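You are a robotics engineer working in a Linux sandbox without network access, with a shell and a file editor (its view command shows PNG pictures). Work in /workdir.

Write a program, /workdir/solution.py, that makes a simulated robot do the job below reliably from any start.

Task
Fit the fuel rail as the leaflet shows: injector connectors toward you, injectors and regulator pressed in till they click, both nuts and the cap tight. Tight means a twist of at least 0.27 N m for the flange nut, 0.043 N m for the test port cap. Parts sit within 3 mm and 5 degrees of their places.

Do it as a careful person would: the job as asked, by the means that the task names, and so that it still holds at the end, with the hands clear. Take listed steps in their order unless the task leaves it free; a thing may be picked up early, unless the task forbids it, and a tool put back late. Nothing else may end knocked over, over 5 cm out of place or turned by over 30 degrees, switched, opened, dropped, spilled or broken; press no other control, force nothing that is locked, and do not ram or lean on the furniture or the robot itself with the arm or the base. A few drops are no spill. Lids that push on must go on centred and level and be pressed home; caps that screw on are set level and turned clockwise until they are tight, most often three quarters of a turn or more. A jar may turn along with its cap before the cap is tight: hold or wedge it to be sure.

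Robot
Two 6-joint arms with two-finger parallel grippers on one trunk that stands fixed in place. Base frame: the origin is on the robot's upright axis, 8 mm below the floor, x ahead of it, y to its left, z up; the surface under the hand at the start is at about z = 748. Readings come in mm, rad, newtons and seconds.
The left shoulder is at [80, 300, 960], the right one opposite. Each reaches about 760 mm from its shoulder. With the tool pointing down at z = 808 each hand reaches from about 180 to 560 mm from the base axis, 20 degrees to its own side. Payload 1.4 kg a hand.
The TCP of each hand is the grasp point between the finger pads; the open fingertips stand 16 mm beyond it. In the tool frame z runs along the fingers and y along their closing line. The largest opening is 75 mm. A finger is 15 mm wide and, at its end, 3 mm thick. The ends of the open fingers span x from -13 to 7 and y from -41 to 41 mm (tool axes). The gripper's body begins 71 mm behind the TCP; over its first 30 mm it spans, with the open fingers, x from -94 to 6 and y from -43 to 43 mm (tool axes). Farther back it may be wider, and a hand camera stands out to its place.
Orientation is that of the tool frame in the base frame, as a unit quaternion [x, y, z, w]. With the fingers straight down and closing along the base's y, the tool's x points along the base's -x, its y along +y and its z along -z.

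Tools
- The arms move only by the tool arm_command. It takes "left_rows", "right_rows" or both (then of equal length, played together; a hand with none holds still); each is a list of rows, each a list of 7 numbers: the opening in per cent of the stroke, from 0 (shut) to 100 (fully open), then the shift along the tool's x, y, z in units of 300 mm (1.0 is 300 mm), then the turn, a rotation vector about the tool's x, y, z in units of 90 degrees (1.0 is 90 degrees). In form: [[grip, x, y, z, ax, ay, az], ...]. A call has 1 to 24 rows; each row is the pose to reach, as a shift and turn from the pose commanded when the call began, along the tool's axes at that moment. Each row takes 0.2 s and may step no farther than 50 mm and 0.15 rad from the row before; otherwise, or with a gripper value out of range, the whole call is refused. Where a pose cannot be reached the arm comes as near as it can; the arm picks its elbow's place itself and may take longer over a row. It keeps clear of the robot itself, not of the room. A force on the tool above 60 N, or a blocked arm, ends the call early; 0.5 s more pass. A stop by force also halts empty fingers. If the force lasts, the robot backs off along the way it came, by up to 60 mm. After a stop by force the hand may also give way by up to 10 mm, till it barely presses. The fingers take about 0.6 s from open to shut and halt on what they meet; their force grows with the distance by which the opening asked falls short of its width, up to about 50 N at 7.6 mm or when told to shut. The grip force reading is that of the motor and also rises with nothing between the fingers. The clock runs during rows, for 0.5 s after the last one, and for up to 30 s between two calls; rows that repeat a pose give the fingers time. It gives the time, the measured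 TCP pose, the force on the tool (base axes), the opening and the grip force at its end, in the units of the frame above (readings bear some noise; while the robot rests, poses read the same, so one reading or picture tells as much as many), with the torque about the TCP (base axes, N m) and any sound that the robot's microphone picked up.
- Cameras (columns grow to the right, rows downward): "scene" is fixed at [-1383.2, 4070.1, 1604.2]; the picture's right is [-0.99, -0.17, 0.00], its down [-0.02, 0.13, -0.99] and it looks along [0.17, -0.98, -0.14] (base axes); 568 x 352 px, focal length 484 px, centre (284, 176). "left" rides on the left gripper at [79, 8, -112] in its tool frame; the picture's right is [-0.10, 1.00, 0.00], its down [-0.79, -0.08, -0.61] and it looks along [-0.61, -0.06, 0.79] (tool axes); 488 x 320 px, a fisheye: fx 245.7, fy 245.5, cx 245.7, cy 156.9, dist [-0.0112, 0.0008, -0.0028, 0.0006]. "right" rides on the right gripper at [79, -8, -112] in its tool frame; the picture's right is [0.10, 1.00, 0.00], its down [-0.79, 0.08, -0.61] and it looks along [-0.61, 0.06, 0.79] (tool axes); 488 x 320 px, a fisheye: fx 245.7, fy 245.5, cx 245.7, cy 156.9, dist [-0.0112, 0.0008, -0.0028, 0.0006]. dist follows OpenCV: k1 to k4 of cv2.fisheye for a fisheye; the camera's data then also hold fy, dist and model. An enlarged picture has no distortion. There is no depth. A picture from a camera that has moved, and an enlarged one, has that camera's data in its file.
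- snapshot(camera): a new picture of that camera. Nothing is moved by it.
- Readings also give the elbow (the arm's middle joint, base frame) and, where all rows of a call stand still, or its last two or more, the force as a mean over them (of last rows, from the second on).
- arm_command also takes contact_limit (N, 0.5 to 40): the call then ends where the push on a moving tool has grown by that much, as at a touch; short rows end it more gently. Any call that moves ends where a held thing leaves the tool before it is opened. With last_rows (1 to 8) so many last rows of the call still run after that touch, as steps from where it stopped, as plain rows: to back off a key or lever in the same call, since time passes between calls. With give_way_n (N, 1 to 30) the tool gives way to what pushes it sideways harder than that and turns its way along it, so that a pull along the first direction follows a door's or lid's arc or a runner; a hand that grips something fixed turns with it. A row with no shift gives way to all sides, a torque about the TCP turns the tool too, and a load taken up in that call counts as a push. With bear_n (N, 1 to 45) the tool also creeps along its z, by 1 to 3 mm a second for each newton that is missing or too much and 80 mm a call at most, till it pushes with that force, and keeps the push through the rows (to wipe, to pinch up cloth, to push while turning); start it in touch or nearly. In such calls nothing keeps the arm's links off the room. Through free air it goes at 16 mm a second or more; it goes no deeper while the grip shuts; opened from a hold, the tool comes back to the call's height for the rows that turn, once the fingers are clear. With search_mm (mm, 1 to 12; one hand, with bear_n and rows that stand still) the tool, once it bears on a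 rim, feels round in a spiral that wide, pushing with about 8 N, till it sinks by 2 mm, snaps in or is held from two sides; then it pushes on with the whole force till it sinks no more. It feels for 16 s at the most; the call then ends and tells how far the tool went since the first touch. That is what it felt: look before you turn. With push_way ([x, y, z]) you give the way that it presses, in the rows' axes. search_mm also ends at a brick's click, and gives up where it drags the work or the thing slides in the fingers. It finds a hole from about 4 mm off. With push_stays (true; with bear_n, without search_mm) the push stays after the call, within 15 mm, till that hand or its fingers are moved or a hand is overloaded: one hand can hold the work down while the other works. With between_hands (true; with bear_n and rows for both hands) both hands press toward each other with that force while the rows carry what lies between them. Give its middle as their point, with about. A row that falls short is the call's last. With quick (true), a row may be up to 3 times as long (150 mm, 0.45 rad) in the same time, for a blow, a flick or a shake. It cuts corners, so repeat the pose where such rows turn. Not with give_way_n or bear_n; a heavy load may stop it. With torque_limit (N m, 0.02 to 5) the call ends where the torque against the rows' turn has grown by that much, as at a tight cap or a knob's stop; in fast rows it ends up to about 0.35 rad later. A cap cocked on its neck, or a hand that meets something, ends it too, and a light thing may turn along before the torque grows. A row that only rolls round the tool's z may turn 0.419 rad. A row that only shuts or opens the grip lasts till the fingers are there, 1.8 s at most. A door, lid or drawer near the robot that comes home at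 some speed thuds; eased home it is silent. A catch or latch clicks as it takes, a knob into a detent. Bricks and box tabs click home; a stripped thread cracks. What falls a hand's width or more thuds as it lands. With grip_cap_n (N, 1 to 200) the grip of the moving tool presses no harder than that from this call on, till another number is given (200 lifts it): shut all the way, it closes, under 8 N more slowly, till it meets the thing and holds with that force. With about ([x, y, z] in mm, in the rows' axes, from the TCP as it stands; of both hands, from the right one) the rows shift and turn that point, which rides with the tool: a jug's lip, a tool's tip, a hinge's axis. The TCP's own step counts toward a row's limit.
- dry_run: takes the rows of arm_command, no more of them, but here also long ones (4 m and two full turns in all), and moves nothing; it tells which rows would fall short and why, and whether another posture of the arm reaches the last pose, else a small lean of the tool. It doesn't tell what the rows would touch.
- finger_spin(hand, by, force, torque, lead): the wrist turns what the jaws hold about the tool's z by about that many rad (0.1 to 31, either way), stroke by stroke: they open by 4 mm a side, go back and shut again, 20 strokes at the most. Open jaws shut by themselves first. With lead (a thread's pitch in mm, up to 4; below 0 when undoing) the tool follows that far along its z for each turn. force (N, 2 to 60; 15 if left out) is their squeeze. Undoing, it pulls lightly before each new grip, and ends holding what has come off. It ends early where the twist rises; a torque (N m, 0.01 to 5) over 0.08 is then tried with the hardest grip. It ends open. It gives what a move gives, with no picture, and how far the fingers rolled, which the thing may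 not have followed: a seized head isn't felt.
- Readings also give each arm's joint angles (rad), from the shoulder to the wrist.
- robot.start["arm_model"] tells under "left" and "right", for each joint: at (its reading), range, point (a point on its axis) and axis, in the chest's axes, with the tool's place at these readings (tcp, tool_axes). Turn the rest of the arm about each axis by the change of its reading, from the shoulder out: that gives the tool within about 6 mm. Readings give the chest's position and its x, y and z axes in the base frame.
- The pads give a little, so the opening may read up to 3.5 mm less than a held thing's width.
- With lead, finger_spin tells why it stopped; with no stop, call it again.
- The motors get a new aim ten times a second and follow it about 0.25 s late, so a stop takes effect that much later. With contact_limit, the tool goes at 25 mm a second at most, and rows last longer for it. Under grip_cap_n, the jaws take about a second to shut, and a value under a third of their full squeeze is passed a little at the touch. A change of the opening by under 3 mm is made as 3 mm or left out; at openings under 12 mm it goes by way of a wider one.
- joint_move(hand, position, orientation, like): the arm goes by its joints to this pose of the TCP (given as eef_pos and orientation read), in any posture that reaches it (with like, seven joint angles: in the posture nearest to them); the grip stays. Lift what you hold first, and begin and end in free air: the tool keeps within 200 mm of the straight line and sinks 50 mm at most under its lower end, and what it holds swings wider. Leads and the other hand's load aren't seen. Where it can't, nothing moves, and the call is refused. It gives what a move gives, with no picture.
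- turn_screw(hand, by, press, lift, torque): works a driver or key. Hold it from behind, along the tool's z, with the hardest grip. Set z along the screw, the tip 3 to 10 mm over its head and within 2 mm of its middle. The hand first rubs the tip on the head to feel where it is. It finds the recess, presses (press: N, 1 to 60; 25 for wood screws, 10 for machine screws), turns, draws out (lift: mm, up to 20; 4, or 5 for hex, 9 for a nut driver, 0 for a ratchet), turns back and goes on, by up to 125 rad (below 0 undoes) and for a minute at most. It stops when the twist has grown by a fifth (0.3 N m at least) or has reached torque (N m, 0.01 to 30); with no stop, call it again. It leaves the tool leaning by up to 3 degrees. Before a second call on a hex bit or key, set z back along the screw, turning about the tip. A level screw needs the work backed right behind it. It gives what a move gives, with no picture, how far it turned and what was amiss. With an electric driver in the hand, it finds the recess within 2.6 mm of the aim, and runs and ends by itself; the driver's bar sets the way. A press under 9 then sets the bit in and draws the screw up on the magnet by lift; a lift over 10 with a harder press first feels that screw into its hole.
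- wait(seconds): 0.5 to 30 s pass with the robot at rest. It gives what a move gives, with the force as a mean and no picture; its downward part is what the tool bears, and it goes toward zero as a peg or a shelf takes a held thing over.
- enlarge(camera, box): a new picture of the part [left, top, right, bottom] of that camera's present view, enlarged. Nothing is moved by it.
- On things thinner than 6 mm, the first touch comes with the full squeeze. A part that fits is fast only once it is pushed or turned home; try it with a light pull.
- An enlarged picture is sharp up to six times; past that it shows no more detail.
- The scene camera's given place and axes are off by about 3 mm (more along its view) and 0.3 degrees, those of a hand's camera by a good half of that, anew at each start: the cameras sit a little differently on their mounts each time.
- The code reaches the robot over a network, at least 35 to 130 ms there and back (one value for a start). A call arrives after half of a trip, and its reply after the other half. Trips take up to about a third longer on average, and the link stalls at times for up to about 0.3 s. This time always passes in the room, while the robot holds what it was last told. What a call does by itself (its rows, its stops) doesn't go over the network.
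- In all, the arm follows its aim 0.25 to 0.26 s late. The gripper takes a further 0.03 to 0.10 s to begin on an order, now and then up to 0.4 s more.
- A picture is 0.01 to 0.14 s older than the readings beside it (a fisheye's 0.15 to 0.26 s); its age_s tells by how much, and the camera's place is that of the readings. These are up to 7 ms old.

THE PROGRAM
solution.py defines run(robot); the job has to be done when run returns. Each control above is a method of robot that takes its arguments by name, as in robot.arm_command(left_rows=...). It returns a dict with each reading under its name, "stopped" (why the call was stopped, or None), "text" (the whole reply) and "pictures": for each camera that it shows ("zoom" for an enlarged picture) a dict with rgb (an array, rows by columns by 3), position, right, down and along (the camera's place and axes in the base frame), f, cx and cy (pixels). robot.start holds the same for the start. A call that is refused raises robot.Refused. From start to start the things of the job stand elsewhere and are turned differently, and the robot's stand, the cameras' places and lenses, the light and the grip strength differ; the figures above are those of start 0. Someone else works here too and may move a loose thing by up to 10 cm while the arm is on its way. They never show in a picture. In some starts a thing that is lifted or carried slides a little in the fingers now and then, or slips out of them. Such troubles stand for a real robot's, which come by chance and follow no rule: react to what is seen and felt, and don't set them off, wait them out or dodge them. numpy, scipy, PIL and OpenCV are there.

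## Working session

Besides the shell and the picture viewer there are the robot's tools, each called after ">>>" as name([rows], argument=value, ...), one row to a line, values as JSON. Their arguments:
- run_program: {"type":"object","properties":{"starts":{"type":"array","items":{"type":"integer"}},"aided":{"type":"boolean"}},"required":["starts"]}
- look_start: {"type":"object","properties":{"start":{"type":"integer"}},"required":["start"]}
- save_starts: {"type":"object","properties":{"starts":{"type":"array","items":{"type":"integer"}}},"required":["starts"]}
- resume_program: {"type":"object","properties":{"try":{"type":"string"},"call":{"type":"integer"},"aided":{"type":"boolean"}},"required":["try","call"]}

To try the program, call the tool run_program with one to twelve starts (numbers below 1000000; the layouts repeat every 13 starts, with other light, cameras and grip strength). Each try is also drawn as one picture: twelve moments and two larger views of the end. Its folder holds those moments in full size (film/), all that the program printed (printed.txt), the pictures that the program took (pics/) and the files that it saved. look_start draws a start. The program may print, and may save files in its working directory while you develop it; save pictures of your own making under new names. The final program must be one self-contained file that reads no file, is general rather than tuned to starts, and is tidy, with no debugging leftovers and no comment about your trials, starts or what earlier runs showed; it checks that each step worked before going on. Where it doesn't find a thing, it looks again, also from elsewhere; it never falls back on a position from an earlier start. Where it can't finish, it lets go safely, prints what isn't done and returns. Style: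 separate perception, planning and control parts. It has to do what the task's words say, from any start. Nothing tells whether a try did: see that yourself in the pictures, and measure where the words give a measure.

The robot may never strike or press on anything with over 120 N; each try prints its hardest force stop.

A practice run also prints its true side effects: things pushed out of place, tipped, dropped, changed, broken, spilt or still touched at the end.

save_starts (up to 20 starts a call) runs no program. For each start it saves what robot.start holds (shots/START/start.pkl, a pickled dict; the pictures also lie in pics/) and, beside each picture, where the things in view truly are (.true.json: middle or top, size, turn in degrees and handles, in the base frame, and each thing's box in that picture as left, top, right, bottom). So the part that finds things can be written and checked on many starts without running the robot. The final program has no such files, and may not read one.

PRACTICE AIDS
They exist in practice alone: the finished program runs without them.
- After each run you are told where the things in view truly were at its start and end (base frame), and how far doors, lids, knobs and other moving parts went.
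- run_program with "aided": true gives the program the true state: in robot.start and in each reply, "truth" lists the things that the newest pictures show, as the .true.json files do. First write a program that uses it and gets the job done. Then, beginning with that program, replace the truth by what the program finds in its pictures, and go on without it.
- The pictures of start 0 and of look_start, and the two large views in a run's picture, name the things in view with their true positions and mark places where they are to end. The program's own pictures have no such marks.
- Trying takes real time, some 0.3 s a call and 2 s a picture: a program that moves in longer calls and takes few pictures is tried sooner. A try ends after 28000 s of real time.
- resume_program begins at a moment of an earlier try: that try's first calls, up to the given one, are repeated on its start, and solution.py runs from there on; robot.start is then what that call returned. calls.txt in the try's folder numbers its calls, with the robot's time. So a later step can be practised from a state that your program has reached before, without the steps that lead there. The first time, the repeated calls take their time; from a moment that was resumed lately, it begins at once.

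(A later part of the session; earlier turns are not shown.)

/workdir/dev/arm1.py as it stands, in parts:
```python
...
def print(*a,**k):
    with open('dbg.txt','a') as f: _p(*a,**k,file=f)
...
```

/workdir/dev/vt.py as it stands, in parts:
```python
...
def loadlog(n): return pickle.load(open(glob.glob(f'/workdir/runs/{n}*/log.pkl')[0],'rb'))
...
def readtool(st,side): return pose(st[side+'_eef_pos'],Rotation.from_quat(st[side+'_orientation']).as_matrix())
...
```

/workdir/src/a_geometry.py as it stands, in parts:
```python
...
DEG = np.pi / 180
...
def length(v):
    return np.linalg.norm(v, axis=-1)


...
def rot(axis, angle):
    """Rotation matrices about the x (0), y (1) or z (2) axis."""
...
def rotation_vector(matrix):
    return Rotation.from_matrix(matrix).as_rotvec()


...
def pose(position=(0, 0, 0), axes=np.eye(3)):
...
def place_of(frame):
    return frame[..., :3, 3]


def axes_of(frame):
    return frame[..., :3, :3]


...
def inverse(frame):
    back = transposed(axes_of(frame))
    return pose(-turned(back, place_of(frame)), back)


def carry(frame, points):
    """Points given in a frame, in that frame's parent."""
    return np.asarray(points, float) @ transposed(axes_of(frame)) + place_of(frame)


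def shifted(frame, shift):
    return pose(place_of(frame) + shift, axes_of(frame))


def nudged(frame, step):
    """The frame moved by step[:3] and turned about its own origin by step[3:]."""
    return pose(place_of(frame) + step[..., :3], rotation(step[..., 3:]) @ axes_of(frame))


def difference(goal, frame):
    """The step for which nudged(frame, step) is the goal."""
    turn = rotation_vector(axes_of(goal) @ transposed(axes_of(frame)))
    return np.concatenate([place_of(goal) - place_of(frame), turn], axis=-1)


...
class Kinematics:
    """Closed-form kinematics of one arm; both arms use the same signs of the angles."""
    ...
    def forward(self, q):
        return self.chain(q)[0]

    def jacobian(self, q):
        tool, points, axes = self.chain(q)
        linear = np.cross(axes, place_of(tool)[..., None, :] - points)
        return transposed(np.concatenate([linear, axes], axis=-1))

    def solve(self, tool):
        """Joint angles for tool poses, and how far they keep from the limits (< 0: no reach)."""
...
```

```bash
cd /workdir && cat > /tmp/v.py <<'E'
exec(open('/workdir/dev/vt.py').read())
L=loadlog('010')
k=[i for i,e in enumerate(L) if e['kind']=='mark']
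for i0 in k:
    E=L[i0+1:i0+61]; side=E[0]['side']; kin=Kinematics(side)
    d=np.array([difference(pose(*e['cmd']),readtool(e,side)) for e in E])*[1,1,1,57.3,57.3,57.3]
    for h in range(3): print(side,'hold',h,'mean',d[h::3].mean(0),'sd',d[h::3].std(0))
    sg=kin.sign
    q=np.array([e[side+'_joint angles'] for e in E]); q=np.stack([-sg*q[:,0],q[:,1],q[:,3]-np.pi/2,q[:,4],sg*(q[:,5]-np.pi/2),-sg*q[:,6]],1)
    qc=kin.solve(np.array([pose(*e['cmd']) for e in E]))[0]; lag=qc-q
    print(np.corrcoef(lag.T)); print(q.mean(0))
    # per joint: lag against the wanted move
    for j in (0,1,2,3):
        w=(qc[1:,j]-q[:-1,j])*57.3; o=np.argsort(w); print('j',j,' '.join('%.1f:%.1f'%(w[i],(q[i+1,j]-q[i,j])*57.3) for i in o))
E
python3 /tmp/v.py
```

```text
left hold 0 mean [ 0.35  0.31  0.64 -0.04 -0.04 -0.1 ] sd [2.56 1.64 2.   0.47 0.69 0.64]
left hold 1 mean [ 1.43 -0.31  0.8  -0.26 -0.27 -0.04] sd [2.12 1.36 1.83 0.37 0.49 0.45]
left hold 2 mean [ 0.55  0.37  0.07 -0.13 -0.05  0.16] sd [2.26 1.4  2.2  0.32 0.58 0.36]
[[ 1.   -0.15  0.25 -0.3   0.05  0.06]
 [-0.15  1.   -0.43  0.06 -0.07  0.13]
 [ 0.25 -0.43  1.   -0.26  0.06 -0.19]
 [-0.3   0.06 -0.26  1.   -0.21  0.01]
 [ 0.05 -0.07  0.06 -0.21  1.   -0.19]
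 [ 0.06  0.13 -0.19  0.01 -0.19  1.  ]]
[-0.4   0.6  -0.47  0.84 -0.    0.  ]
j 0 -1.8:-1.7 -1.6:-1.7 -1.0:-1.0 -0.9:-0.8 -0.8:-1.0 -0.8:-0.7 -0.8:-0.7 -0.7:-0.7 -0.7:-0.6 -0.6:-0.6 -0.6:-0.7 -0.4:-0.2 -0.4:-0.4 -0.4:-0.5 -0.4:-0.3 -0.3:-0.5 -0.3:-0.3 -0.3:-0.2 -0.3:-0.2 -0.2:-0.2 -0.2:-0.3 -0.2:-0.2 -0.2:-0.2 -0.1:-0.2 -0.1:-0.1 -0.1:-0.1 0.0:-0.1 0.1:0.1 0.1:0.0 0.1:0.0 0.1:0.0 0.1:0.0 0.1:-0.1 0.2:0.1 0.2:0.1 0.3:0.2 0.3:0.2 0.3:0.2 0.3:0.2 0.3:0.1 0.4:0.2 0.4:0.2 0.4:0.2 0.5:0.3 0.5:0.3 0.5:0.4 0.5:0.3 0.6:0.4 0.7:0.6 0.7:0.5 0.7:0.7 0.7:0.6 0.8:0.7 0.9:0.8 1.5:1.2 1.6:1.5 1.6:1.5 1.6:1.4 2.0:1.9
j 1 -1.9:-1.8 -1.0:-0.9 -0.9:-0.4 -0.6:-0.1 -0.5:-0.3 -0.5:-0.2 -0.5:-0.2 -0.5:-0.4 -0.5:-0.3 -0.4:-0.1 -0.4:-0.1 -0.4:-0.4 -0.3:-0.1 -0.2:0.0 -0.2:-0.1 -0.2:0.0 -0.2:0.1 -0.1:0.0 -0.1:0.1 -0.1:-0.1 -0.1:0.0 -0.0:-0.1 -0.0:0.0 -0.0:0.0 -0.0:-0.1 0.0:0.0 0.0:-0.1 0.0:0.0 0.0:0.0 0.1:-0.1 0.1:0.0 0.1:-0.1 0.1:0.1 0.1:0.0 0.1:0.0 0.1:-0.1 0.1:0.0 0.2:0.1 0.2:0.0 0.2:0.1 0.2:0.0 0.3:-0.1 0.3:0.1 0.3:0.0 0.3:0.1 0.3:0.0 0.3:0.5 0.3:0.1 0.3:0.0 0.5:0.3 0.5:0.1 0.5:0.2 0.6:0.5 0.6:0.4 0.7:0.3 0.8:0.6 0.9:0.6 1.3:0.9 1.4:1.2
j 2 -2.4:-2.6 -1.9:-1.5 -1.8:-1.6 -1.4:-1.6 -1.2:-1.2 -0.8:0.0 -0.8:-0.7 -0.8:0.1 -0.7:-0.2 -0.7:-0.5 -0.7:-1.2 -0.6:-0.7 -0.6:-0.9 -0.6:-0.5 -0.6:-0.5 -0.5:-0.4 -0.5:-0.3 -0.5:-0.1 -0.5:-0.3 -0.4:-0.5 -0.4:-1.1 -0.4:0.0 -0.4:-0.1 -0.3:-0.3 -0.3:0.0 -0.3:-0.1 -0.2:0.3 -0.2:-0.2 -0.2:0.0 -0.1:-0.2 -0.0:0.2 -0.0:-0.5 -0.0:0.5 -0.0:0.5 0.0:0.0 0.0:0.1 0.0:0.1 0.1:0.5 0.1:-0.2 0.1:0.1 0.2:0.3 0.2:0.6 0.2:0.0 0.2:0.1 0.2:0.2 0.3:0.6 0.3:0.4 0.3:0.3 0.4:0.3 0.6:1.0 0.6:0.5 0.7:0.4 0.7:0.7 0.9:0.4 1.2:0.8 1.3:1.7 1.3:1.8 2.8:2.7 2.9:2.8
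j 3 -5.1:-4.2 -3.7:-2.6 -3.0:-2.1 -2.4:-2.0 -2.1:-1.8 -1.9:-0.9 -1.6:-0.6 -1.3:-0.7 -1.2:-0.6 -1.2:-0.3 -1.2:-0.2 -1.0:-0.3 -1.0:-0.3 -1.0:-0.6 -0.9:-0.3 -0.8:-0.1 -0.8:-0.3 -0.7:-0.2 -0.7:-0.1 -0.7:0.0 -0.6:-0.1 -0.6:-0.4 -0.6:0.0 -0.5:-0.3 -0.4:0.0 -0.4:0.0 -0.3:0.1 -0.3:-0.1 -0.2:0.1 -0.2:0.0 -0.2:0.0 -0.1:0.0 -0.1:0.0 -0.0:0.0 -0.0:0.0 -0.0:0.0 0.4:0.0 0.4:0.1 0.5:0.1 0.5:-0.2 0.6:0.3 0.7:0.5 0.7:0.1 0.8:-0.1 0.8:0.7 0.8:0.7 0.9:0.8 0.9:0.6 1.0:0.5 1.3:0.5 1.3:0.6 1.4:1.3 1.5:0.6 1.6:0.6 2.2:1.5 2.4:1.0 2.6:1.5 2.8:1.8 3.0:2.6
right hold 0 mean [ 0.58  0.65  0.48  0.13 -0.18 -0.16] sd [2.23 1.76 1.94 0.59 0.65 0.58]
right hold 1 mean [-0.62  0.39  0.58  0.08  0.06  0.02] sd [1.71 1.46 2.37 0.55 0.55 0.51]
right hold 2 mean [ 0.23  0.56  1.24  0.21 -0.19 -0.04] sd [1.99 1.51 2.41 0.5  0.63 0.49]
[[ 1.   -0.02  0.08 -0.13 -0.4  -0.25]
 [-0.02  1.   -0.56  0.27  0.14  0.14]
 [ 0.08 -0.56  1.   -0.48  0.08 -0.02]
 [-0.13  0.27 -0.48  1.    0.07  0.12]
 [-0.4   0.14  0.08  0.07  1.    0.16]
 [-0.25  0.14 -0.02  0.12  0.16  1.  ]]
[ 0.39  0.61 -0.47  0.84  0.01 -0.02]
j 0 -2.7:-2.7 -2.1:-2.0 -2.0:-1.9 -1.7:-1.7 -1.1:-1.1 -0.8:-0.7 -0.8:-0.8 -0.7:-0.6 -0.7:-0.6 -0.7:-0.5 -0.5:-0.5 -0.5:-0.3 -0.5:-0.5 -0.4:-0.4 -0.3:-0.2 -0.3:-0.2 -0.2:-0.3 -0.2:-0.2 -0.2:-0.2 -0.2:-0.2 -0.1:-0.1 -0.1:-0.1 -0.1:-0.1 -0.0:0.0 -0.0:0.0 0.0:0.0 0.0:0.1 0.0:0.0 0.1:0.0 0.1:0.1 0.1:0.1 0.1:0.0 0.2:0.1 0.2:0.0 0.2:0.0 0.2:0.2 0.3:0.1 0.3:0.2 0.3:0.1 0.3:0.2 0.3:0.2 0.4:0.2 0.4:0.3 0.4:0.2 0.4:0.4 0.4:0.3 0.5:0.5 0.6:0.5 0.6:0.5 0.6:0.4 0.6:0.6 0.6:0.6 0.7:0.6 0.7:0.6 1.2:1.1 1.3:1.2 1.3:1.2 1.9:1.9 2.8:2.7
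j 1 -3.2:-3.3 -2.3:-1.7 -1.7:-1.4 -1.2:-1.1 -1.0:-0.8 -1.0:-0.4 -1.0:-0.5 -0.9:-0.6 -0.9:-0.4 -0.9:-0.5 -0.7:-0.3 -0.7:-0.1 -0.7:-0.2 -0.6:-0.3 -0.6:0.0 -0.5:-0.1 -0.4:-0.2 -0.3:-0.1 -0.3:-0.1 -0.3:-0.3 -0.3:0.0 -0.3:-0.1 -0.3:-0.3 -0.2:0.1 -0.2:0.0 -0.2:0.2 -0.2:-0.2 -0.2:-0.2 -0.2:0.0 -0.1:0.1 -0.1:0.0 -0.1:0.0 -0.1:0.0 -0.0:-0.1 0.0:0.0 0.0:0.1 0.1:0.3 0.1:0.0 0.2:0.0 0.2:0.2 0.3:0.1 0.3:0.0 0.3:0.1 0.4:0.3 0.4:0.3 0.5:0.1 0.5:0.2 0.5:0.6 0.6:0.4 0.6:0.1 0.7:0.2 0.7:0.6 0.7:0.5 0.8:0.6 0.8:0.1 1.1:0.8 1.7:1.7 1.9:1.7 4.0:3.8
j 2 -2.8:-2.3 -2.1:-2.5 -1.4:-1.5 -1.3:-1.0 -1.2:-0.8 -1.1:-0.5 -1.1:-0.8 -1.1:-0.7 -1.0:-0.3 -0.8:-0.7 -0.8:-1.0 -0.7:-0.7 -0.7:-0.4 -0.6:-0.7 -0.6:-0.6 -0.5:-0.4 -0.5:-0.2 -0.5:0.1 -0.5:-0.1 -0.3:0.0 -0.2:-0.3 -0.2:-0.7 -0.2:-0.8 -0.1:-0.6 -0.1:0.1 -0.1:-0.4 -0.1:-0.2 -0.1:0.2 -0.0:-0.4 -0.0:0.2 0.0:-0.2 0.0:-0.6 0.1:-0.2 0.1:-0.1 0.2:-0.1 0.2:0.7 0.2:0.8 0.3:0.3 0.3:0.5 0.4:0.1 0.4:0.1 0.5:0.4 0.6:1.1 0.6:0.4 0.7:0.4 0.7:0.8 0.7:-0.1 0.8:1.2 0.8:-0.4 0.8:0.5 0.9:1.4 0.9:0.6 1.0:0.7 1.1:1.2 1.4:1.4 1.6:1.2 1.6:2.1 2.1:1.8 2.1:1.9
j 3 -3.7:-2.3 -3.4:-2.3 -2.8:-2.1 -2.7:-2.6 -2.5:-1.9 -2.2:-0.9 -2.1:-1.1 -2.1:-1.4 -1.8:-1.4 -1.5:-0.8 -1.5:-0.5 -1.4:-0.8 -1.3:-0.4 -1.2:-0.1 -1.2:-0.7 -1.2:-0.2 -1.2:-0.9 -1.0:-0.2 -1.0:-0.4 -0.8:-0.6 -0.6:-0.2 -0.5:-0.2 -0.4:0.0 -0.3:-0.1 -0.3:0.0 -0.2:0.0 -0.1:0.1 -0.1:0.1 -0.0:0.0 -0.0:-0.1 -0.0:0.1 0.0:0.0 0.1:-0.1 0.1:0.0 0.3:0.2 0.3:0.1 0.3:0.0 0.3:0.1 0.3:0.1 0.3:0.4 0.4:0.1 0.6:0.7 0.6:0.3 0.6:0.0 0.6:0.1 0.7:0.7 0.8:0.1 0.8:0.2 1.1:0.5 1.1:0.0 1.6:1.7 1.7:0.7 1.8:1.7 2.2:1.3 2.3:1.7 2.6:2.1 3.6:2.9 3.9:3.2 4.7:3.8
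```

```bash
cd /workdir && cat > dev/arm2.py <<'E'

import pickle
LOG=[]
_p=print
def print(*a,**k):
    with open('dbg.txt','a') as f: _p(*a,**k,file=f)
np.set_printoptions(precision=2,suppress=True,linewidth=170)
DOWN=np.array([[-1.,0,0],[0,1,0],[0,0,-1]]); U=np.array([1,1,1,57.3,57.3,57.3])
class Arm:
    def __init__(s,robot,side):
        s.r=robot; s.side=side; s.last=robot.start; s.k=Kinematics(side); s.cmd=s.meas(); s.g=100
    def meas(s): return pose(s.last[s.side+'_eef_pos'],Rotation.from_quat(s.last[s.side+'_orientation']).as_matrix())
    def q(s):
        qj=np.array(s.last[s.side+'_joint angles']); sg=s.k.sign
        return np.array([-sg*qj[0],qj[1],qj[3]-np.pi/2,qj[4],sg*(qj[5]-np.pi/2),-sg*qj[6]])
    def force(s): return np.array(s.last.get(s.side+'_mean force',s.last[s.side+'_force']))
    def send(s,P,g=None,tag=None,**kw):
        g=s.g if g is None else g
        rel=inverse(s.cmd)@np.array(P)
        rows=[[float(x) for x in (g,*place_of(r)/300,*rotation_vector(axes_of(r))/(np.pi/2))] for r in rel]
        s.last=s.r.arm_command(**{s.side+'_rows':rows},**kw); s.cmd,s.g=P[-1],g
        LOG.append(dict(kind='move',side=s.side,cmd=s.cmd,tag=tag,**{k:v for k,v in s.last.items() if k not in('pictures',)}))
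        if s.last['stopped'] or 'out of reach' in s.last['text']:
            print('STOPPED',s.last['stopped'],s.last['text'].split('\n')[0]); s.cmd=s.meas()
    def move(s,T,g=None,hold=2,step=40,**kw):
        a,_=s.k.solve(s.cmd); b,m=s.k.solve(T)
        if m<0: print('unreachable',place_of(T)); return False
        n=1
        while True:
            P=s.k.forward(a+(b-a)*np.linspace(0,1,n+1)[:,None]); d=difference(P[1:],P[:-1])
            if length(d[:,:3]).max()<step and length(d[:,3:]).max()<.13: break
            n+=1
        P=list(P[1:])+[P[-1]]*hold
        for i in range(0,len(P),24): s.send(P[i:i+24],g,**kw)
        return True
    def extra(s): return ' / '.join(l for l in s.last['text'].split('\n') if not re.match(r'(t:|left|right|chest)',l))
E
cat > dev/exp1.py <<'E'
def run(robot):
    rng=np.random.default_rng(0)
    A=Arm(robot,'left')
    T0=pose([520,80,900],rot(2,-.4)@rot(1,-.6)@DOWN); A.move(T0,g=0)
    for mode in ('full','pos','posslow'):
      for k in range(5):
        T=nudged(T0,rng.normal(0,1,6)*[8,8,8,.05,.05,.05]); A.move(T,hold=1); out=[]
        for it in range(6):
            d=difference(T,A.meas()); out.append('%.1f %.1f %.1f|%.1f'%(*d[:3],length(d[3:])*57.3))
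            if mode!='full': d[3:]=0
            if mode=='posslow': A.move(nudged(A.cmd,d*.7),hold=3,tag=mode)
            else: A.move(nudged(A.cmd,d),hold=0,tag=mode)
        print(mode,'  '.join(out))
    print('creep down'); A.move(shifted(T0,[0,0,15])); ref=A.meas()
    for k in range(14):
        A.move(shifted(A.cmd,[0,0,-1.5]),hold=0,tag='creep'); print(difference(A.meas(),ref)*U,A.force())
    print('creep side'); ref=A.meas()
    for k in range(16):
        A.move(shifted(A.cmd,[0,.5 if k<8 else -.5,0]),hold=0,tag='creep'); print(difference(A.meas(),ref)*U,A.force())
    print('rest'); ref=A.meas()
    for k in range(3):
        A.move(A.cmd,hold=5,tag='rest'); print(difference(A.meas(),ref)*U,A.force())
    for tilt,p in ((0,[400,420,800]),(.65,[570,440,800])):
        T=pose(p,rot(2,.2)@rot(1,-tilt)@DOWN); A.move(shifted(T,[0,0,60])); A.move(T)
        print('free',A.force()); A.move(shifted(T,[0,0,-60]),hold=0,step=10,contact_limit=4); print('touch',place_of(A.meas()),A.force(),A.extra()); ref=A.meas()
        for d in (0,2,4,8,12,16,22,30):
            A.move(shifted(ref,[0,0,-d]),hold=2,tag='press'); print(d,difference(A.meas(),ref)*U,A.force(),(A.k.solve(A.cmd)[0]-A.q())*57.3,A.extra())
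            if A.last['stopped'] or abs(A.force()[2])>42: break
        A.move(shifted(ref,[0,0,15])); A.move(shifted(ref,[0,0,2]))
        for n in (8,20,38):
            A.send([A.cmd]*8,bear_n=n,push_way=[float(x) for x in axes_of(A.cmd).T@-Z],tag='bear'); print('bear',n,difference(A.meas(),ref)*U,A.force(),A.extra())
            A.send([A.cmd]*2); print('  after',difference(A.meas(),ref)*U,A.force())
        A.send([shifted(A.cmd,[0,0,30])]*3); print('  up30',difference(A.meas(),ref)*U,A.force())
        A.cmd=A.meas(); A.move(shifted(ref,[0,0,100]))
    pickle.dump(LOG,open('log.pkl','wb'))
E
cat src/a_geometry.py dev/arm2.py dev/exp1.py > solution.py
```

```text
(no output)
```

>>> run_program(starts=[0])

```text
start 0: the program ran to its end; ended at 198 s after 182 calls; force stops 0; side effects: none; picture: runs/011_start0/film.png
truly, at the start (base frame, mm): injector seal middle [384.0, 270.0, 783.0], turned -88.0 degrees; injector seal middle [448.0, 273.0, 783.0], turned -88.0 degrees; injector seal middle [512.0, 275.0, 783.0], turned -88.0 degrees; injector seal middle [576.0, 277.0, 783.0], turned -88.0 degrees; fuel rail middle [411.0, -49.0, 773.0], turned -85.0 degrees; rail spacer middle [414.0, -302.0, 783.0], turned -87.0 degrees; rail spacer middle [478.0, -300.0, 783.0], turned -87.0 degrees; green injector middle [504.0, 381.0, 759.0], turned 49.0 degrees; green injector middle [665.0, 383.0, 759.0], turned 112.0 degrees; green injector middle [682.0, 211.0, 759.0], turned -63.0 degrees; flange nut middle [417.0, -371.0, 774.0], turned -87.0 degrees; flange nut middle [481.0, -368.0, 774.0], turned -87.0 degrees; pressure regulator middle [384.0, -466.0, 768.0], turned 94.0 degrees; test port cap middle [550.0, -365.0, 778.0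], turned -87.0 degrees; injector block middle [482.0, 236.0, 763.0], turned -88.0 degrees; rail parts block middle [511.0, -332.0, 763.0], turned -87.0 degrees
truly, at the end (base frame, mm): injector seal middle [384.0, 270.0, 783.0], turned -88.0 degrees; injector seal middle [448.0, 273.0, 783.0], turned -88.0 degrees; injector seal middle [512.0, 275.0, 783.0], turned -88.0 degrees; injector seal middle [576.0, 277.0, 783.0], turned -88.0 degrees; fuel rail middle [411.0, -49.0, 773.0], turned -85.0 degrees; rail spacer middle [414.0, -302.0, 783.0], turned -87.0 degrees; rail spacer middle [478.0, -300.0, 783.0], turned -87.0 degrees; green injector middle [504.0, 381.0, 759.0], turned 49.0 degrees; green injector middle [665.0, 383.0, 759.0], turned 112.0 degrees; green injector middle [682.0, 211.0, 759.0], turned -63.0 degrees; flange nut middle [417.0, -371.0, 774.0], turned -87.0 degrees; flange nut middle [481.0, -368.0, 774.0], turned -87.0 degrees; pressure regulator middle [384.0, -466.0, 768.0], turned 94.0 degrees; test port cap middle [550.0, -365.0, 778.0], turned -87.0 degrees; rail parts block middle [511.0, -332.0, 763.0], turned -87.0 degrees; injector block middle [482.0, 236.0, 763.0], turned -88.0 degrees
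```

```bash
cd /workdir && cat runs/011_start0/dbg.txt
```

```text
full 2.8 0.0 3.3|1.3  0.8 0.4 0.9|0.3  0.3 -0.2 -0.5|0.4  -2.9 0.8 -3.5|1.1  -2.8 0.2 -2.8|0.9  -0.2 0.2 -1.5|0.3
full 2.3 -2.1 0.7|1.0  -0.5 0.1 -0.2|0.2  -1.0 1.2 -0.4|0.4  -2.5 1.1 -1.2|0.7  -0.3 -0.4 0.8|0.1  0.6 0.2 1.2|0.2
full 3.6 -0.8 2.7|1.1  0.6 0.7 0.4|0.2  -1.0 -0.2 -0.5|0.1  -1.2 0.3 -0.8|0.2  0.5 0.0 1.5|0.2  -0.3 0.1 0.9|0.4
full -1.4 4.6 -1.4|1.3  -0.0 -0.1 -0.0|0.1  1.2 -1.4 0.6|0.3  -0.8 0.5 -0.8|0.3  2.9 -2.7 4.1|1.1  1.2 -0.6 1.2|0.5
full 1.9 -2.6 1.1|1.2  -0.2 1.0 0.4|0.2  -0.2 0.7 0.9|0.4  -0.6 0.5 0.6|0.6  -1.7 1.6 -1.2|0.7  -1.1 0.8 -1.6|0.3
pos -0.3 2.5 2.3|0.9  -0.7 0.1 0.2|0.5  -0.4 -0.4 0.0|0.4  0.2 -0.1 0.0|0.6  0.2 0.0 -0.1|0.6  0.2 0.0 -0.1|0.6
pos 3.3 0.6 3.2|1.4  -1.2 0.3 -1.3|0.6  -1.0 0.5 -1.3|0.7  2.0 -0.7 2.0|1.0  -1.4 0.7 -1.4|0.7  0.6 -0.2 0.6|0.9
pos -2.2 -0.7 -2.2|1.3  1.3 -0.0 0.5|0.6  0.4 -0.4 0.9|0.7  -0.3 0.5 0.1|0.8  -0.3 0.5 0.1|0.8  -0.3 0.1 0.0|0.8
pos 2.6 -1.0 4.9|1.4  -2.8 0.8 -1.5|0.7  -0.2 -0.2 0.2|0.6  -0.1 -0.3 0.2|0.6  0.9 0.3 -0.2|0.6  0.4 0.2 -0.4|0.6
pos 3.7 0.4 3.5|1.4  -2.4 1.6 -2.7|0.5  1.5 -0.5 2.2|0.9  -0.1 -0.2 0.1|0.6  -0.5 -0.0 -0.3|0.5  -0.0 1.0 -0.4|0.5
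posslow -2.6 0.5 -1.4|1.3  -0.7 -0.2 -0.2|0.8  0.5 0.3 0.7|0.6  0.3 -0.2 0.6|0.6  0.3 -0.2 0.6|0.6  0.3 0.1 0.5|0.7
posslow 2.3 -2.9 4.4|1.1  -2.0 0.4 -1.4|0.8  -1.8 0.3 -0.9|0.7  -0.2 -0.2 0.7|0.6  -0.2 -0.2 0.7|0.6  -0.1 0.2 0.4|0.5
posslow 0.9 1.8 4.0|0.7  0.2 0.5 1.9|0.4  -0.4 0.9 -0.2|0.4  -0.5 0.8 -0.2|0.4  -0.9 -0.4 -1.0|0.4  -0.5 -0.4 -0.5|0.3
posslow 2.0 -1.0 4.2|1.1  -0.9 0.2 0.7|0.6  -1.2 0.3 0.2|0.6  -0.9 0.2 -0.6|0.5  0.7 0.3 -0.4|0.6  0.6 0.2 -0.3|0.6
posslow -0.3 2.4 0.1|1.1  -0.6 0.9 0.2|1.0  -0.6 0.7 0.0|1.0  0.8 -0.1 1.7|0.6  0.7 -0.1 1.5|0.6  0.6 -0.4 0.9|0.6
creep down
[-0.5   0.3  -2.7   0.09  0.46 -0.01] [-6.5  3.  -1. ]
[-0.4   0.6  -3.4   0.2   0.44  0.03] [-3.3  1.3  1.4]
[-1.2   1.   -4.8   0.25  0.69  0.04] [-0.2  0.1  1.9]
[-3.    1.   -6.9   0.43  0.88 -0.05] [-0.8 -0.6  1.8]
[-3.1   1.1  -7.    0.43  0.88 -0.05] [-0.9 -0.9  2.8]
[-3.2   1.5  -9.4   0.46  1.02 -0.03] [-0.7 -0.5  2.9]
[ -3.1    1.3  -10.7    0.46   1.02  -0.03] [-0.2 -0.2  2.2]
[ -3.2    1.9  -12.1    0.46   1.02  -0.03] [-0.4 -0.9  2.6]
[ -3.1    1.4  -13.5    0.46   1.02  -0.03] [-0.9 -0.4  2.1]
[ -2.5    1.3  -14.7    0.46   1.02  -0.03] [-0.2 -0.7  2.4]
[ -3.     1.6  -17.     0.46   1.02  -0.03] [-0.1 -0.3  1.8]
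[ -3.     2.   -18.2    0.46   1.02  -0.03] [0.9 0.6 1.6]
[ -2.6    1.9  -20.3    0.5    1.23  -0.05] [-3.1  1.2  0.6]
[ -2.9    1.4  -21.4    0.46   1.02  -0.03] [ 0.3 -0.1  1.9]
creep side
[ 0.1  0.3 -0.3  0.   0.   0. ] [-0.7 -0.6  2.4]
[ 0.2  0.5 -0.2  0.   0.   0. ] [ 1.2 -1.3  1.8]
[ 0.4  0.8 -0.1  0.   0.   0. ] [ 1.7 -1.2  2. ]
[ 0.    2.3  -1.1   0.04  0.21 -0.01] [ 2.  -1.4  0.2]
[ 0.7   3.   -1.4   0.04  0.21 -0.01] [-1.1  0.2  0.1]
[ 0.3   3.5  -1.9   0.04  0.21 -0.01] [ 2.8 -1.3  0.8]
[ 0.4   4.5  -2.1   0.17  0.3   0.01] [ 1.3 -2.1 -0.1]
[ 0.4   4.5  -2.1   0.17  0.3   0.01] [ 1.2 -1.6  0.8]
[ 0.2   4.2  -2.    0.1   0.32 -0.13] [ 2.8 -1.1  0.3]
[ 0.1   4.   -2.1   0.1   0.32 -0.13] [ 2.9 -1.8  1.2]
[-0.2   3.2  -2.    0.18  0.19 -0.09] [-2.3  0.4  0.4]
[-0.3   3.1  -2.    0.18  0.19 -0.09] [ 1.8 -0.9  0.5]
[-0.5   2.1  -2.3   0.22  0.18 -0.19] [-1.3  1.5 -0.8]
[-0.8   1.7  -2.3   0.16  0.3  -0.34] [-2.2  1.3 -0.1]
[ 0.    1.4  -1.4   0.11  0.06 -0.35] [-4.6  3.1 -1.4]
[ 0.    1.4  -1.4   0.11  0.06 -0.35] [-4.4  3.5 -1.7]
rest
[0. 0. 0. 0. 0. 0.] [-4.92  2.82 -0.5 ]
[0. 0. 0. 0. 0. 0.] [-4.72  3.07 -0.58]
[0. 0. 0. 0. 0. 0.] [-4.62  2.97 -0.68]
free [-0.01 -0.32  1.38]
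STOPPED stopped in row 6 (left hand): the force on the tool changed by as much as was asked; the commanded pose now lies on the row's line, as far along as the tool got t: 143.0
touch [400.1 420.8 764.7] [-3.  -0.9  2. ] stopped in row 6 (left hand): the force on the tool changed by as much as was asked; the commanded pose now lies on the row's line, as far along as the tool got
0 [-0.1   0.1  -0.1   0.01 -0.11  0.11] [1.74 0.85 2.1 ] [ 0.02  0.07 -0.11  0.1  -0.    0.05] 
2 [-0.2   0.1  -0.3  -0.11 -0.01  0.11] [4.6  1.35 4.55] [-0.1   0.33 -0.04 -0.23 -0.    0.05] 
4 [-0.4  -0.1  -0.7  -0.11 -0.01  0.11] [4.16 1.33 7.33] [-0.1   0.48  0.04 -0.45 -0.    0.05] 
8 [-0.5  -1.   -1.6  -0.13  0.1   0.  ] [ 2.94  0.7  13.59] [ 0.13  0.94  0.06 -0.99 -0.    0.05] 
12 [-1.   -0.8  -2.4  -0.13  0.1   0.  ] [-0.4  -0.03 21.09] [ 0.02  1.24  0.29 -1.76 -0.    0.05] 
16 [-2.1  -1.   -3.7  -0.18  0.67  0.  ] [ 1.1  -0.29 26.9 ] [ 0.02  1.61  0.4  -2.58 -0.    0.05] 
22 [-5.2  -2.   -7.6  -0.48  1.33  0.01] [ 3.18  0.61 31.17] [ 0.02  1.69  0.42 -3.53 -0.    0.05] 
30 [-5.8  -1.8  -9.4  -0.52  1.68  0.01] [-0.63 -0.87 43.94] [ 0.02  2.53  0.72 -4.9  -0.    0.05] 
bear 8 [ 0.2  -0.1  -1.3   0.02 -0.23  0.11] [ 0.05 -0.13  9.9 ] 
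  after [ 0.2  -0.1  -1.3   0.02 -0.23  0.11] [ 0.55 -0.59  9.86]
bear 20 [-0.1  -0.1  -2.5  -0.14  0.22  0.12] [ 0.5  -0.37 20.11] 
  after [-0.1  -0.1  -2.5  -0.14  0.22  0.12] [ 1.51 -0.09 22.08]
bear 38 [-5.2  -1.5  -8.9  -0.5   1.56  0.12] [ 0.52 -0.54 34.17] 
  after [-5.2  -1.5  -8.9  -0.5   1.56  0.12] [ 0.37 -0.9  39.9 ]
  up30 [ 0.8  -0.1   0.6  -0.1  -0.13  0.11] [ 3.43  0.6  -0.24]
free [-0.32  0.22  1.51]
STOPPED stopped in row 6 (left hand): the force on the tool changed by as much as was asked; the commanded pose now lies on the row's line, as far along as the tool got t: 173.4
touch [569.6 439.8 764.8] [-4.7  0.   2.2] stopped in row 6 (left hand): the force on the tool changed by as much as was asked; the commanded pose now lies on the row's line, as far along as the tool got
0 [-0.1  -0.1  -0.1  -0.11 -0.01 -0.04] [-2.25 -0.24  3.21] [ 0.02 -0.    0.12 -0.15  0.03  0.06] 
2 [-0.3   0.1  -0.6  -0.12  0.1  -0.03] [-3.73 -0.76  5.2 ] [-0.09  0.15  0.05 -0.34  0.03  0.06] 
4 [-0.3  -0.3  -1.1  -0.12  0.1  -0.03] [-3.4  -0.06  7.92] [ 0.02  0.42  0.08 -0.64  0.03  0.06] 
8 [-0.4  -0.2  -2.3  -0.13  0.21 -0.03] [-13.91  -3.02  17.25] [-0.09  0.73  0.37 -1.25  0.03  0.06] 
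12 [-0.7   0.2  -3.5  -0.14  0.35 -0.04] [-17.04  -4.23  23.8 ] [-0.09  1.11  0.42 -1.85  0.03  0.06] 
16 [-0.8  -0.1  -5.   -0.15  0.46 -0.03] [-19.13  -4.2   30.26] [-0.09  1.44  0.45 -2.44  0.03  0.06] 
22 [ -2.7   -0.6  -10.6   -0.32   1.06  -0.07] [-23.03  -5.87  35.78] [-0.09  1.6   0.65 -3.43  0.03  0.06] 
30 [ -3.3   -0.8  -12.6   -0.38   1.27   0.05] [-25.89  -5.98  46.81] [-0.09  2.48  0.74 -4.68  0.03  0.06] 
bear 8 [ 0.7   0.4  -1.   -0.11 -0.01 -0.04] [-6.21 -1.16 10.5 ] 
  after [ 0.7   0.4  -0.9  -0.11 -0.01 -0.04] [-6.09 -1.11  9.86]
bear 20 [ 0.3   0.3  -2.4  -0.15  0.09  0.08] [-11.78  -2.63  20.78] 
  after [ 0.3   0.4  -2.4  -0.15  0.09  0.08] [-9.41 -1.87 18.15]
bear 38 [ -2.3   -0.3  -10.9   -0.36   1.06   0.04] [-21.24  -4.92  36.17] 
  after [ -2.3   -0.3  -10.9   -0.36   1.06   0.04] [-21.19  -5.21  38.8 ]
  up30 [ 1.2   0.7   2.9  -0.13 -0.16  0.08] [ 4.05  1.37 -1.17]
```

```bash
cd /workdir && cat > /tmp/v.py <<'E'
exec(open('/workdir/dev/vt.py').read())
L=loadlog('011'); side='left'; kin=Kinematics(side); sg=1
for e in L:
    if e['tag'] not in('press','creep'): continue
    qj=np.array(e[side+'_joint angles']); q=np.array([-sg*qj[0],qj[1],qj[3]-np.pi/2,qj[4],sg*(qj[5]-np.pi/2),-sg*qj[6]])
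    qc=kin.solve(e['cmd'])[0]; J=kin.jacobian(q); J[:3]/=1000
    W=np.r_[e.get(side+'_mean force',e[side+'_force']),e[side+'_wrist_torque']]
    print(e['tag'],'W',W,'tau',J.T@W,'lag',(qc-q)*57.3,'cart',difference(e['cmd'],readtool(e,side))*[1,1,1,57,57,57])
E
python3 /tmp/v.py | sed -n '1,14p;31,50p'
```

```text
creep W [-6.5   3.   -1.    0.01 -0.06  0.08] tau [ 0.03  0.77  2.22  1.64  0.06 -0.03] lag [ 0.12  0.19 -0.34  0.51 -0.39  0.46] cart [-0.7   0.6  -0.7   0.12  0.36 -0.44]
creep W [-3.3   1.3   1.4   0.01 -0.03  0.06] tau [-0.07 -0.54  0.44  0.62  0.02 -0.04] lag [ 0.12  0.14 -0.1   0.2  -0.39  0.46] cart [-0.8   0.3  -1.5   0.02  0.38 -0.48]
creep W [-0.2   0.1   1.9   0.04  0.01  0.08] tau [ 0.08 -0.89 -0.57 -0.11  0.08 -0.05] lag [ 0.12  0.21 -0.03  0.   -0.39  0.35] cart [ 0.   -0.1  -1.6  -0.03  0.13 -0.49]
creep W [-0.8  -0.6   1.8   0.02  0.08  0.01] tau [-0.44 -0.78 -0.42  0.   -0.15 -0.05] lag [ 0.23  0.28 -0.07 -0.31 -0.39  0.35] cart [ 1.8  -0.1  -1.   -0.22 -0.05 -0.4 ]
creep W [-0.9  -0.9   2.8   0.07  0.03  0.03] tau [-0.58 -1.29 -0.8  -0.13 -0.13 -0.05] lag [ 0.23  0.35  0.05 -0.61 -0.39  0.35] cart [ 1.9  -0.2  -2.4  -0.22 -0.05 -0.4 ]
creep W [-0.7  -0.5   2.9   0.05  0.07  0.06] tau [-0.32 -1.31 -0.8  -0.11 -0.07 -0.07] lag [ 0.12  0.3   0.06 -0.63 -0.39  0.35] cart [ 2.   -0.6  -1.5  -0.24 -0.19 -0.41]
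creep W [-0.2  -0.2   2.2   0.06  0.1   0.02] tau [-0.12 -0.95 -0.62 -0.08 -0.02 -0.02] lag [ 0.23  0.32  0.12 -0.77 -0.39  0.35] cart [ 1.9  -0.4  -1.7  -0.24 -0.19 -0.41]
creep W [-0.4  -0.9   2.6   0.08  0.05  0.05] tau [-0.45 -1.19 -0.83 -0.18 -0.09 -0.05] lag [ 0.12  0.39  0.06 -0.73 -0.39  0.35] cart [ 2.   -1.   -1.8  -0.24 -0.19 -0.41]
creep W [-0.9  -0.4   2.1   0.07  0.03  0.04] tau [-0.34 -0.93 -0.49 -0.01 -0.05 -0.03] lag [ 0.12  0.24  0.18 -0.75 -0.39  0.35] cart [ 1.9  -0.5  -1.9  -0.24 -0.19 -0.41]
creep W [-0.2  -0.7   2.4   0.03  0.09  0.06] tau [-0.3  -1.08 -0.77 -0.17 -0.09 -0.08] lag [ 0.12  0.2   0.17 -0.76 -0.39  0.35] cart [ 1.3  -0.4  -2.2  -0.24 -0.19 -0.41]
creep W [-0.1  -0.3   1.8   0.05  0.08  0.06] tau [-0.1  -0.79 -0.54 -0.09 -0.   -0.05] lag [ 0.12  0.23  0.11 -0.67 -0.39  0.35] cart [ 1.8  -0.7  -1.4  -0.24 -0.19 -0.41]
creep W [0.9  0.6  1.6  0.01 0.08 0.04] tau [ 0.51 -0.74 -0.63 -0.2   0.16 -0.01] lag [ 0.12  0.31  0.04 -0.68 -0.39  0.35] cart [ 1.8  -1.1  -1.7  -0.24 -0.19 -0.41]
creep W [-3.1   1.2   0.6   0.03  0.06  0.03] tau [-0.1  -0.01  0.8   0.75 -0.02 -0.03] lag [ 0.12  0.05  0.26 -0.87 -0.39  0.35] cart [ 1.4  -1.   -1.1  -0.29 -0.4  -0.4 ]
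creep W [ 0.3  -0.1   1.9   0.04  0.08  0.06] tau [ 0.08 -0.86 -0.65 -0.17  0.05 -0.04] lag [ 0.12  0.25  0.19 -0.65 -0.39  0.35] cart [ 1.7  -0.5  -1.5  -0.24 -0.19 -0.41]
press W [1.74 0.85 2.1  0.03 0.04 0.01] tau [ 0.09 -1.06 -1.05 -0.34  0.1   0.01] lag [ 0.02  0.07 -0.11  0.1  -0.    0.05] cart [ 0.1  -0.1   0.1  -0.01  0.11 -0.11]
press W [ 4.6   1.35  4.55 -0.06  0.09  0.01] tau [-0.09 -2.38 -2.48 -0.84 -0.03  0.01] lag [-0.1   0.33 -0.04 -0.23 -0.    0.05] cart [ 0.2  -0.1  -1.7   0.11  0.01 -0.11]
press W [ 4.16  1.33  7.33  0.    0.07 -0.02] tau [-0.07 -3.29 -2.8  -0.66  0.06  0.04] lag [-0.1   0.48  0.04 -0.45 -0.    0.05] cart [ 0.4   0.1  -3.3   0.11  0.01 -0.11]
press W [ 2.94  0.7  13.59  0.01  0.05  0.03] tau [-0.08 -5.17 -3.29 -0.07  0.07 -0.02] lag [ 0.13  0.94  0.06 -0.99 -0.    0.05] cart [ 0.5   1.   -6.4   0.12 -0.1  -0.  ]
press W [-0.4  -0.03 21.09  0.01  0.03  0.  ] tau [ 0.04 -7.07 -3.15  1.08  0.17  0.01] lag [ 0.02  1.24  0.29 -1.76 -0.    0.05] cart [ 1.    0.8  -9.6   0.12 -0.1  -0.  ]
press W [ 1.1  -0.29 26.9   0.04 -0.12  0.04] tau [-0.19 -9.42 -4.69  0.91  0.07 -0.06] lag [ 0.02  1.61  0.4  -2.58 -0.    0.05] cart [  2.1    1.   -12.3    0.18  -0.67  -0.  ]
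press W [ 3.18  0.61 31.17 -0.04 -0.07 -0.02] tau [ -0.19 -11.15  -5.99   0.76   0.07   0.02] lag [ 0.02  1.69  0.42 -3.53 -0.    0.05] cart [  5.2    2.   -14.4    0.48  -1.33  -0.01]
press W [-0.63 -0.87 43.94  0.07 -0.27 -0.03] tau [ -0.25 -14.81  -6.47   2.2    0.16   0.  ] lag [ 0.02  2.53  0.72 -4.9  -0.    0.05] cart [  5.8    1.8  -20.6    0.51  -1.67  -0.01]
press W [-2.25 -0.24  3.21 -0.01  0.09 -0.02] tau [ 0.17 -1.11 -0.08  0.23  0.05  0.03] lag [ 0.02 -0.    0.12 -0.15  0.03  0.06] cart [0.1  0.1  0.1  0.11 0.01 0.04]
press W [-3.73 -0.76  5.2   0.    0.06 -0.02] tau [ 0.12 -1.84 -0.15  0.32  0.02  0.02] lag [-0.09  0.15  0.05 -0.34  0.03  0.06] cart [ 0.3  -0.1  -1.4   0.12 -0.1   0.03]
press W [-3.4  -0.06  7.92 -0.04  0.06 -0.04] tau [ 0.4  -3.31 -1.17 -0.07  0.06  0.04] lag [ 0.02  0.42  0.08 -0.64  0.03  0.06] cart [ 0.3   0.3  -2.9   0.12 -0.1   0.03]
press W [-13.91  -3.02  17.25  -0.02   0.    -0.01] tau [ 0.41 -5.97 -0.07  1.23  0.03 -0.01] lag [-0.09  0.73  0.37 -1.25  0.03  0.06] cart [ 0.4   0.2  -5.7   0.13 -0.2   0.03]
press W [-17.04  -4.23  23.8    0.04   0.05  -0.01] tau [ 0.23 -8.57 -0.79  1.3  -0.    0.01] lag [-0.09  1.11  0.42 -1.85  0.03  0.06] cart [ 0.7  -0.2  -8.5   0.14 -0.35  0.04]
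press W [-19.13  -4.2   30.26   0.01   0.08  -0.05] tau [  0.5  -11.35  -1.93   1.12   0.03   0.04] lag [-0.09  1.44  0.45 -2.44  0.03  0.06] cart [  0.8    0.1  -11.     0.15  -0.46   0.03]
press W [-23.03  -5.87  35.78   0.03   0.01  -0.02] tau [  0.22 -13.19  -1.93   1.49  -0.08  -0.02] lag [-0.09  1.6   0.65 -3.43  0.03  0.06] cart [  2.7    0.6  -11.4    0.32  -1.06   0.07]
press W [-25.89  -5.98  46.81   0.03   0.18  -0.03] tau [  0.56 -17.94  -3.96   1.17   0.02   0.03] lag [-0.09  2.48  0.74 -4.68  0.03  0.06] cart [  3.3    0.8  -17.4    0.38  -1.27  -0.05]
```

```bash
cd /workdir
cat > dev/exp2.py <<'E'
CAM={'left':pose([79.7,6.2,-112.7],[[-0.0962,-0.7878,-0.6083],[0.9954,-0.0759,-0.0591],[0.0004,-0.6112,0.7915]]),'right':pose([79.3,-6.3,-113.7],[[0.0982,-0.7868,-0.6094],[0.9952,0.0779,0.0597],[0.0005,-0.6123,0.7906]])}
for c in CAM.values(): c[:3,:3]=Rotation.from_matrix(c[:3,:3]).as_matrix()
OFF={'left':np.array([-1.6,.4,-.4,-.1,.75,2.83])*DEG,'right':np.array([-1.1,.3,0,2.9,-.86,1.74])*DEG}
def truecam(A,T): return A.k.forward(A.k.solve(T)[0]+OFF[A.side])@CAM[A.side]
def look(A,P,az,el,dist):
    best=None
    for off in (-.3,-.15,-.42):
      for roll in (0,20,-20,40,-40,60,-60,90,-90,120,-120):
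        a,e,r=np.radians([az,el,roll]); d=np.array([np.cos(e)*np.cos(a),np.cos(e)*np.sin(a),-np.sin(e)]); right=np.array([-np.sin(a),np.cos(a),0])
        T=pose(P-d*dist,np.stack([right,np.cross(d,right),d],1)@rot(2,r)@rot(0,off))@inverse(CAM[A.side])
        q,m=A.k.solve(T)
        pts=carry(T,[[x,y,z] for x,z in((6,16),(-95,-55),(10,-55),(90,-110),(-44,-160)) for y in(-62,62)])
        low=np.where((pts[:,0]>440)&(np.abs(pts[:,1]+60)<230),925,np.where(pts[:,1]<-430,915,825))
        if m>.08 and (pts[:,2]>low).all() and pts[:,0].max()<730: return A.k.forward(q-OFF[A.side])
def shot(A,P,size,**tags):
    c=truecam(A,A.meas()); l=(P-place_of(c))@axes_of(c); r=np.hypot(*l[:2]); th=np.arctan2(r,l[2]); u,v=np.array([245.7,156.9])+245.6*th*l[:2]/r
    h=np.clip(size/2/length(l)*245,33,150); u=np.clip(u,h,488-h); v=np.clip(v,h,320-h)
    r=A.r.enlarge(camera=A.side,box=[int(x) for x in(u-h,v-h,u+h,v+h)])
    LOG.append(dict(kind='pic',side=A.side,pic=r['pictures']['zoom'],truth=r.get('truth'),state={k:v for k,v in A.last.items() if k not in('pictures','truth')},**tags))
def run(robot):
    AR={s:Arm(robot,s) for s in('left','right')}
    jobs=[('left',[('seal',[448,273,783],45),('seal',[384,270,783],45),('iblock',[482,236,770],330)]),('left',[('inj',[504,381,759],105)]),('left',[('inj',[665,383,759],105),('inj',[682,211,759],105)]),
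      ('left',[('railL',[400,90,780],130),('tabL',[425,42,785],110)]),('right',[('railR',[418,-195,780],130),('tabR',[440,-138,785],110),('rail',[411,-49,773],420)]),
      ('right',[('spacer',[414,-302,783],50),('nut',[417,-371,774],40),('nut',[481,-368,774],40),('cap',[550,-365,778],40),('pblock',[511,-332,765],330)]),('right',[('reg',[384,-466,768],85),('driver',[555,-490,810],200)])]
    for side,items in jobs:
        A=AR[side]; P=np.array(items[0][1],float); n=0
        for az,el in((0,85),(0,55),(0,30),(50,45),(-50,45),(85,30),(-85,30),(90,60),(-90,60),(140,65),(-140,65),(30,18),(-30,18)):
            for dist in(210,250,300,360):
                T=look(A,P,az,el,dist)
                if T is not None: break
            if T is None: continue
            mid=A.k.forward((A.k.solve(T)[0]+A.k.solve(A.cmd)[0])/2); mid[2,3]=max(mid[2,3],min(mid[2,3]+60,990))
            A.move(mid,hold=0); A.move(T); n+=1
            for name,p,size in items: shot(A,np.array(p,float),size,name=name,P=p,stance=(side,items[0][0],az,el))
        print(items[0][0],n); A.move(pose([380,330*A.k.sign,980],DOWN))
    pickle.dump(LOG,open('log.pkl','wb'))
E
cat src/a_geometry.py dev/arm2.py dev/exp2.py > solution.py
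```

```text
(no output)
```

>>> run_program(starts=[0], aided=true)

```text
start 0: the program crashed; ended at 3 s after 2 calls; force stops 0; side effects: none; picture: runs/012_start0/film.png
truly, at the start (base frame, mm): injector seal middle [384.0, 270.0, 783.0], turned -88.0 degrees; injector seal middle [448.0, 273.0, 783.0], turned -88.0 degrees; injector seal middle [512.0, 275.0, 783.0], turned -88.0 degrees; injector seal middle [576.0, 277.0, 783.0], turned -88.0 degrees; fuel rail middle [411.0, -49.0, 773.0], turned -85.0 degrees; rail spacer middle [414.0, -302.0, 783.0], turned -87.0 degrees; rail spacer middle [478.0, -300.0, 783.0], turned -87.0 degrees; green injector middle [504.0, 381.0, 759.0], turned 49.0 degrees; green injector middle [665.0, 383.0, 759.0], turned 112.0 degrees; green injector middle [682.0, 211.0, 759.0], turned -63.0 degrees; flange nut middle [417.0, -371.0, 774.0], turned -87.0 degrees; flange nut middle [481.0, -368.0, 774.0], turned -87.0 degrees; pressure regulator middle [384.0, -466.0, 768.0], turned 94.0 degrees; test port cap middle [550.0, -365.0, 778.0], turned -87.0 degrees; injector block middle [482.0, 236.0, 763.0], turned -88.0 degrees; rail parts block middle [511.0, -332.0, 763.0], turned -87.0 degrees
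truly, at the end (base frame, mm): injector seal middle [384.0, 270.0, 783.0], turned -88.0 degrees; injector seal middle [448.0, 273.0, 783.0], turned -88.0 degrees; injector seal middle [512.0, 275.0, 783.0], turned -88.0 degrees; injector seal middle [576.0, 277.0, 783.0], turned -88.0 degrees; fuel rail middle [411.0, -49.0, 773.0], turned -85.0 degrees; rail spacer middle [414.0, -302.0, 783.0], turned -87.0 degrees; rail spacer middle [478.0, -300.0, 783.0], turned -87.0 degrees; green injector middle [504.0, 381.0, 759.0], turned 49.0 degrees; green injector middle [665.0, 383.0, 759.0], turned 112.0 degrees; green injector middle [682.0, 211.0, 759.0], turned -63.0 degrees; flange nut middle [417.0, -371.0, 774.0], turned -87.0 degrees; flange nut middle [481.0, -368.0, 774.0], turned -87.0 degrees; pressure regulator middle [384.0, -466.0, 768.0], turned 94.0 degrees; test port cap middle [550.0, -365.0, 778.0], turned -87.0 degrees; injector block middle [482.0, 236.0, 763.0], turned -88.0 degrees; rail parts block middle [511.0, -332.0, 763.0], turned -87.0 degrees
Traceback (most recent call last):
  File "solution.py", line 278, in run
    for name,p,size in items: shot(A,np.array(p,float),size,name=name,P=p,stance=(side,items[0][0],az,el))
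                              ~~~~^^^^^^^^^^^^^^^^^^^^^^^^^^^^^^^^^^^^^^^^^^^^^^^^^^^^^^^^^^^^^^^^^^^^^^^^
TypeError: shot() got multiple values for argument 'P'
```

```bash
cd /workdir && sed -i 's/name=name,P=p,/name=name,at=p,/' dev/exp2.py && cat src/a_geometry.py dev/arm2.py dev/exp2.py > solution.py
```

```text
(no output)
```

>>> run_program(starts=[0], aided=true)

```text
start 0: the program ran to its end; ended at 336 s after 322 calls; force stops 0; side effects: none; picture: runs/013_start0/film.png
truly, at the start (base frame, mm): injector seal middle [384.0, 270.0, 783.0], turned -88.0 degrees; injector seal middle [448.0, 273.0, 783.0], turned -88.0 degrees; injector seal middle [512.0, 275.0, 783.0], turned -88.0 degrees; injector seal middle [576.0, 277.0, 783.0], turned -88.0 degrees; fuel rail middle [411.0, -49.0, 773.0], turned -85.0 degrees; rail spacer middle [414.0, -302.0, 783.0], turned -87.0 degrees; rail spacer middle [478.0, -300.0, 783.0], turned -87.0 degrees; green injector middle [504.0, 381.0, 759.0], turned 49.0 degrees; green injector middle [665.0, 383.0, 759.0], turned 112.0 degrees; green injector middle [682.0, 211.0, 759.0], turned -63.0 degrees; flange nut middle [417.0, -371.0, 774.0], turned -87.0 degrees; flange nut middle [481.0, -368.0, 774.0], turned -87.0 degrees; pressure regulator middle [384.0, -466.0, 768.0], turned 94.0 degrees; test port cap middle [550.0, -365.0, 778.0], turned -87.0 degrees; injector block middle [482.0, 236.0, 763.0], turned -88.0 degrees; rail parts block middle [511.0, -332.0, 763.0], turned -87.0 degrees
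truly, at the end (base frame, mm): injector seal middle [384.0, 270.0, 783.0], turned -88.0 degrees; injector seal middle [448.0, 273.0, 783.0], turned -88.0 degrees; injector seal middle [512.0, 275.0, 783.0], turned -88.0 degrees; injector seal middle [576.0, 277.0, 783.0], turned -88.0 degrees; fuel rail middle [411.0, -49.0, 773.0], turned -85.0 degrees; rail spacer middle [414.0, -302.0, 783.0], turned -87.0 degrees; rail spacer middle [478.0, -300.0, 783.0], turned -87.0 degrees; green injector middle [504.0, 381.0, 759.0], turned 49.0 degrees; green injector middle [665.0, 383.0, 759.0], turned 112.0 degrees; green injector middle [682.0, 211.0, 759.0], turned -63.0 degrees; flange nut middle [417.0, -371.0, 774.0], turned -87.0 degrees; flange nut middle [481.0, -368.0, 774.0], turned -87.0 degrees; pressure regulator middle [384.0, -466.0, 768.0], turned 94.0 degrees; test port cap middle [550.0, -365.0, 778.0], turned -87.0 degrees; injector block middle [482.0, 236.0, 763.0], turned -88.0 degrees; rail parts block middle [511.0, -332.0, 763.0], turned -87.0 degrees
```

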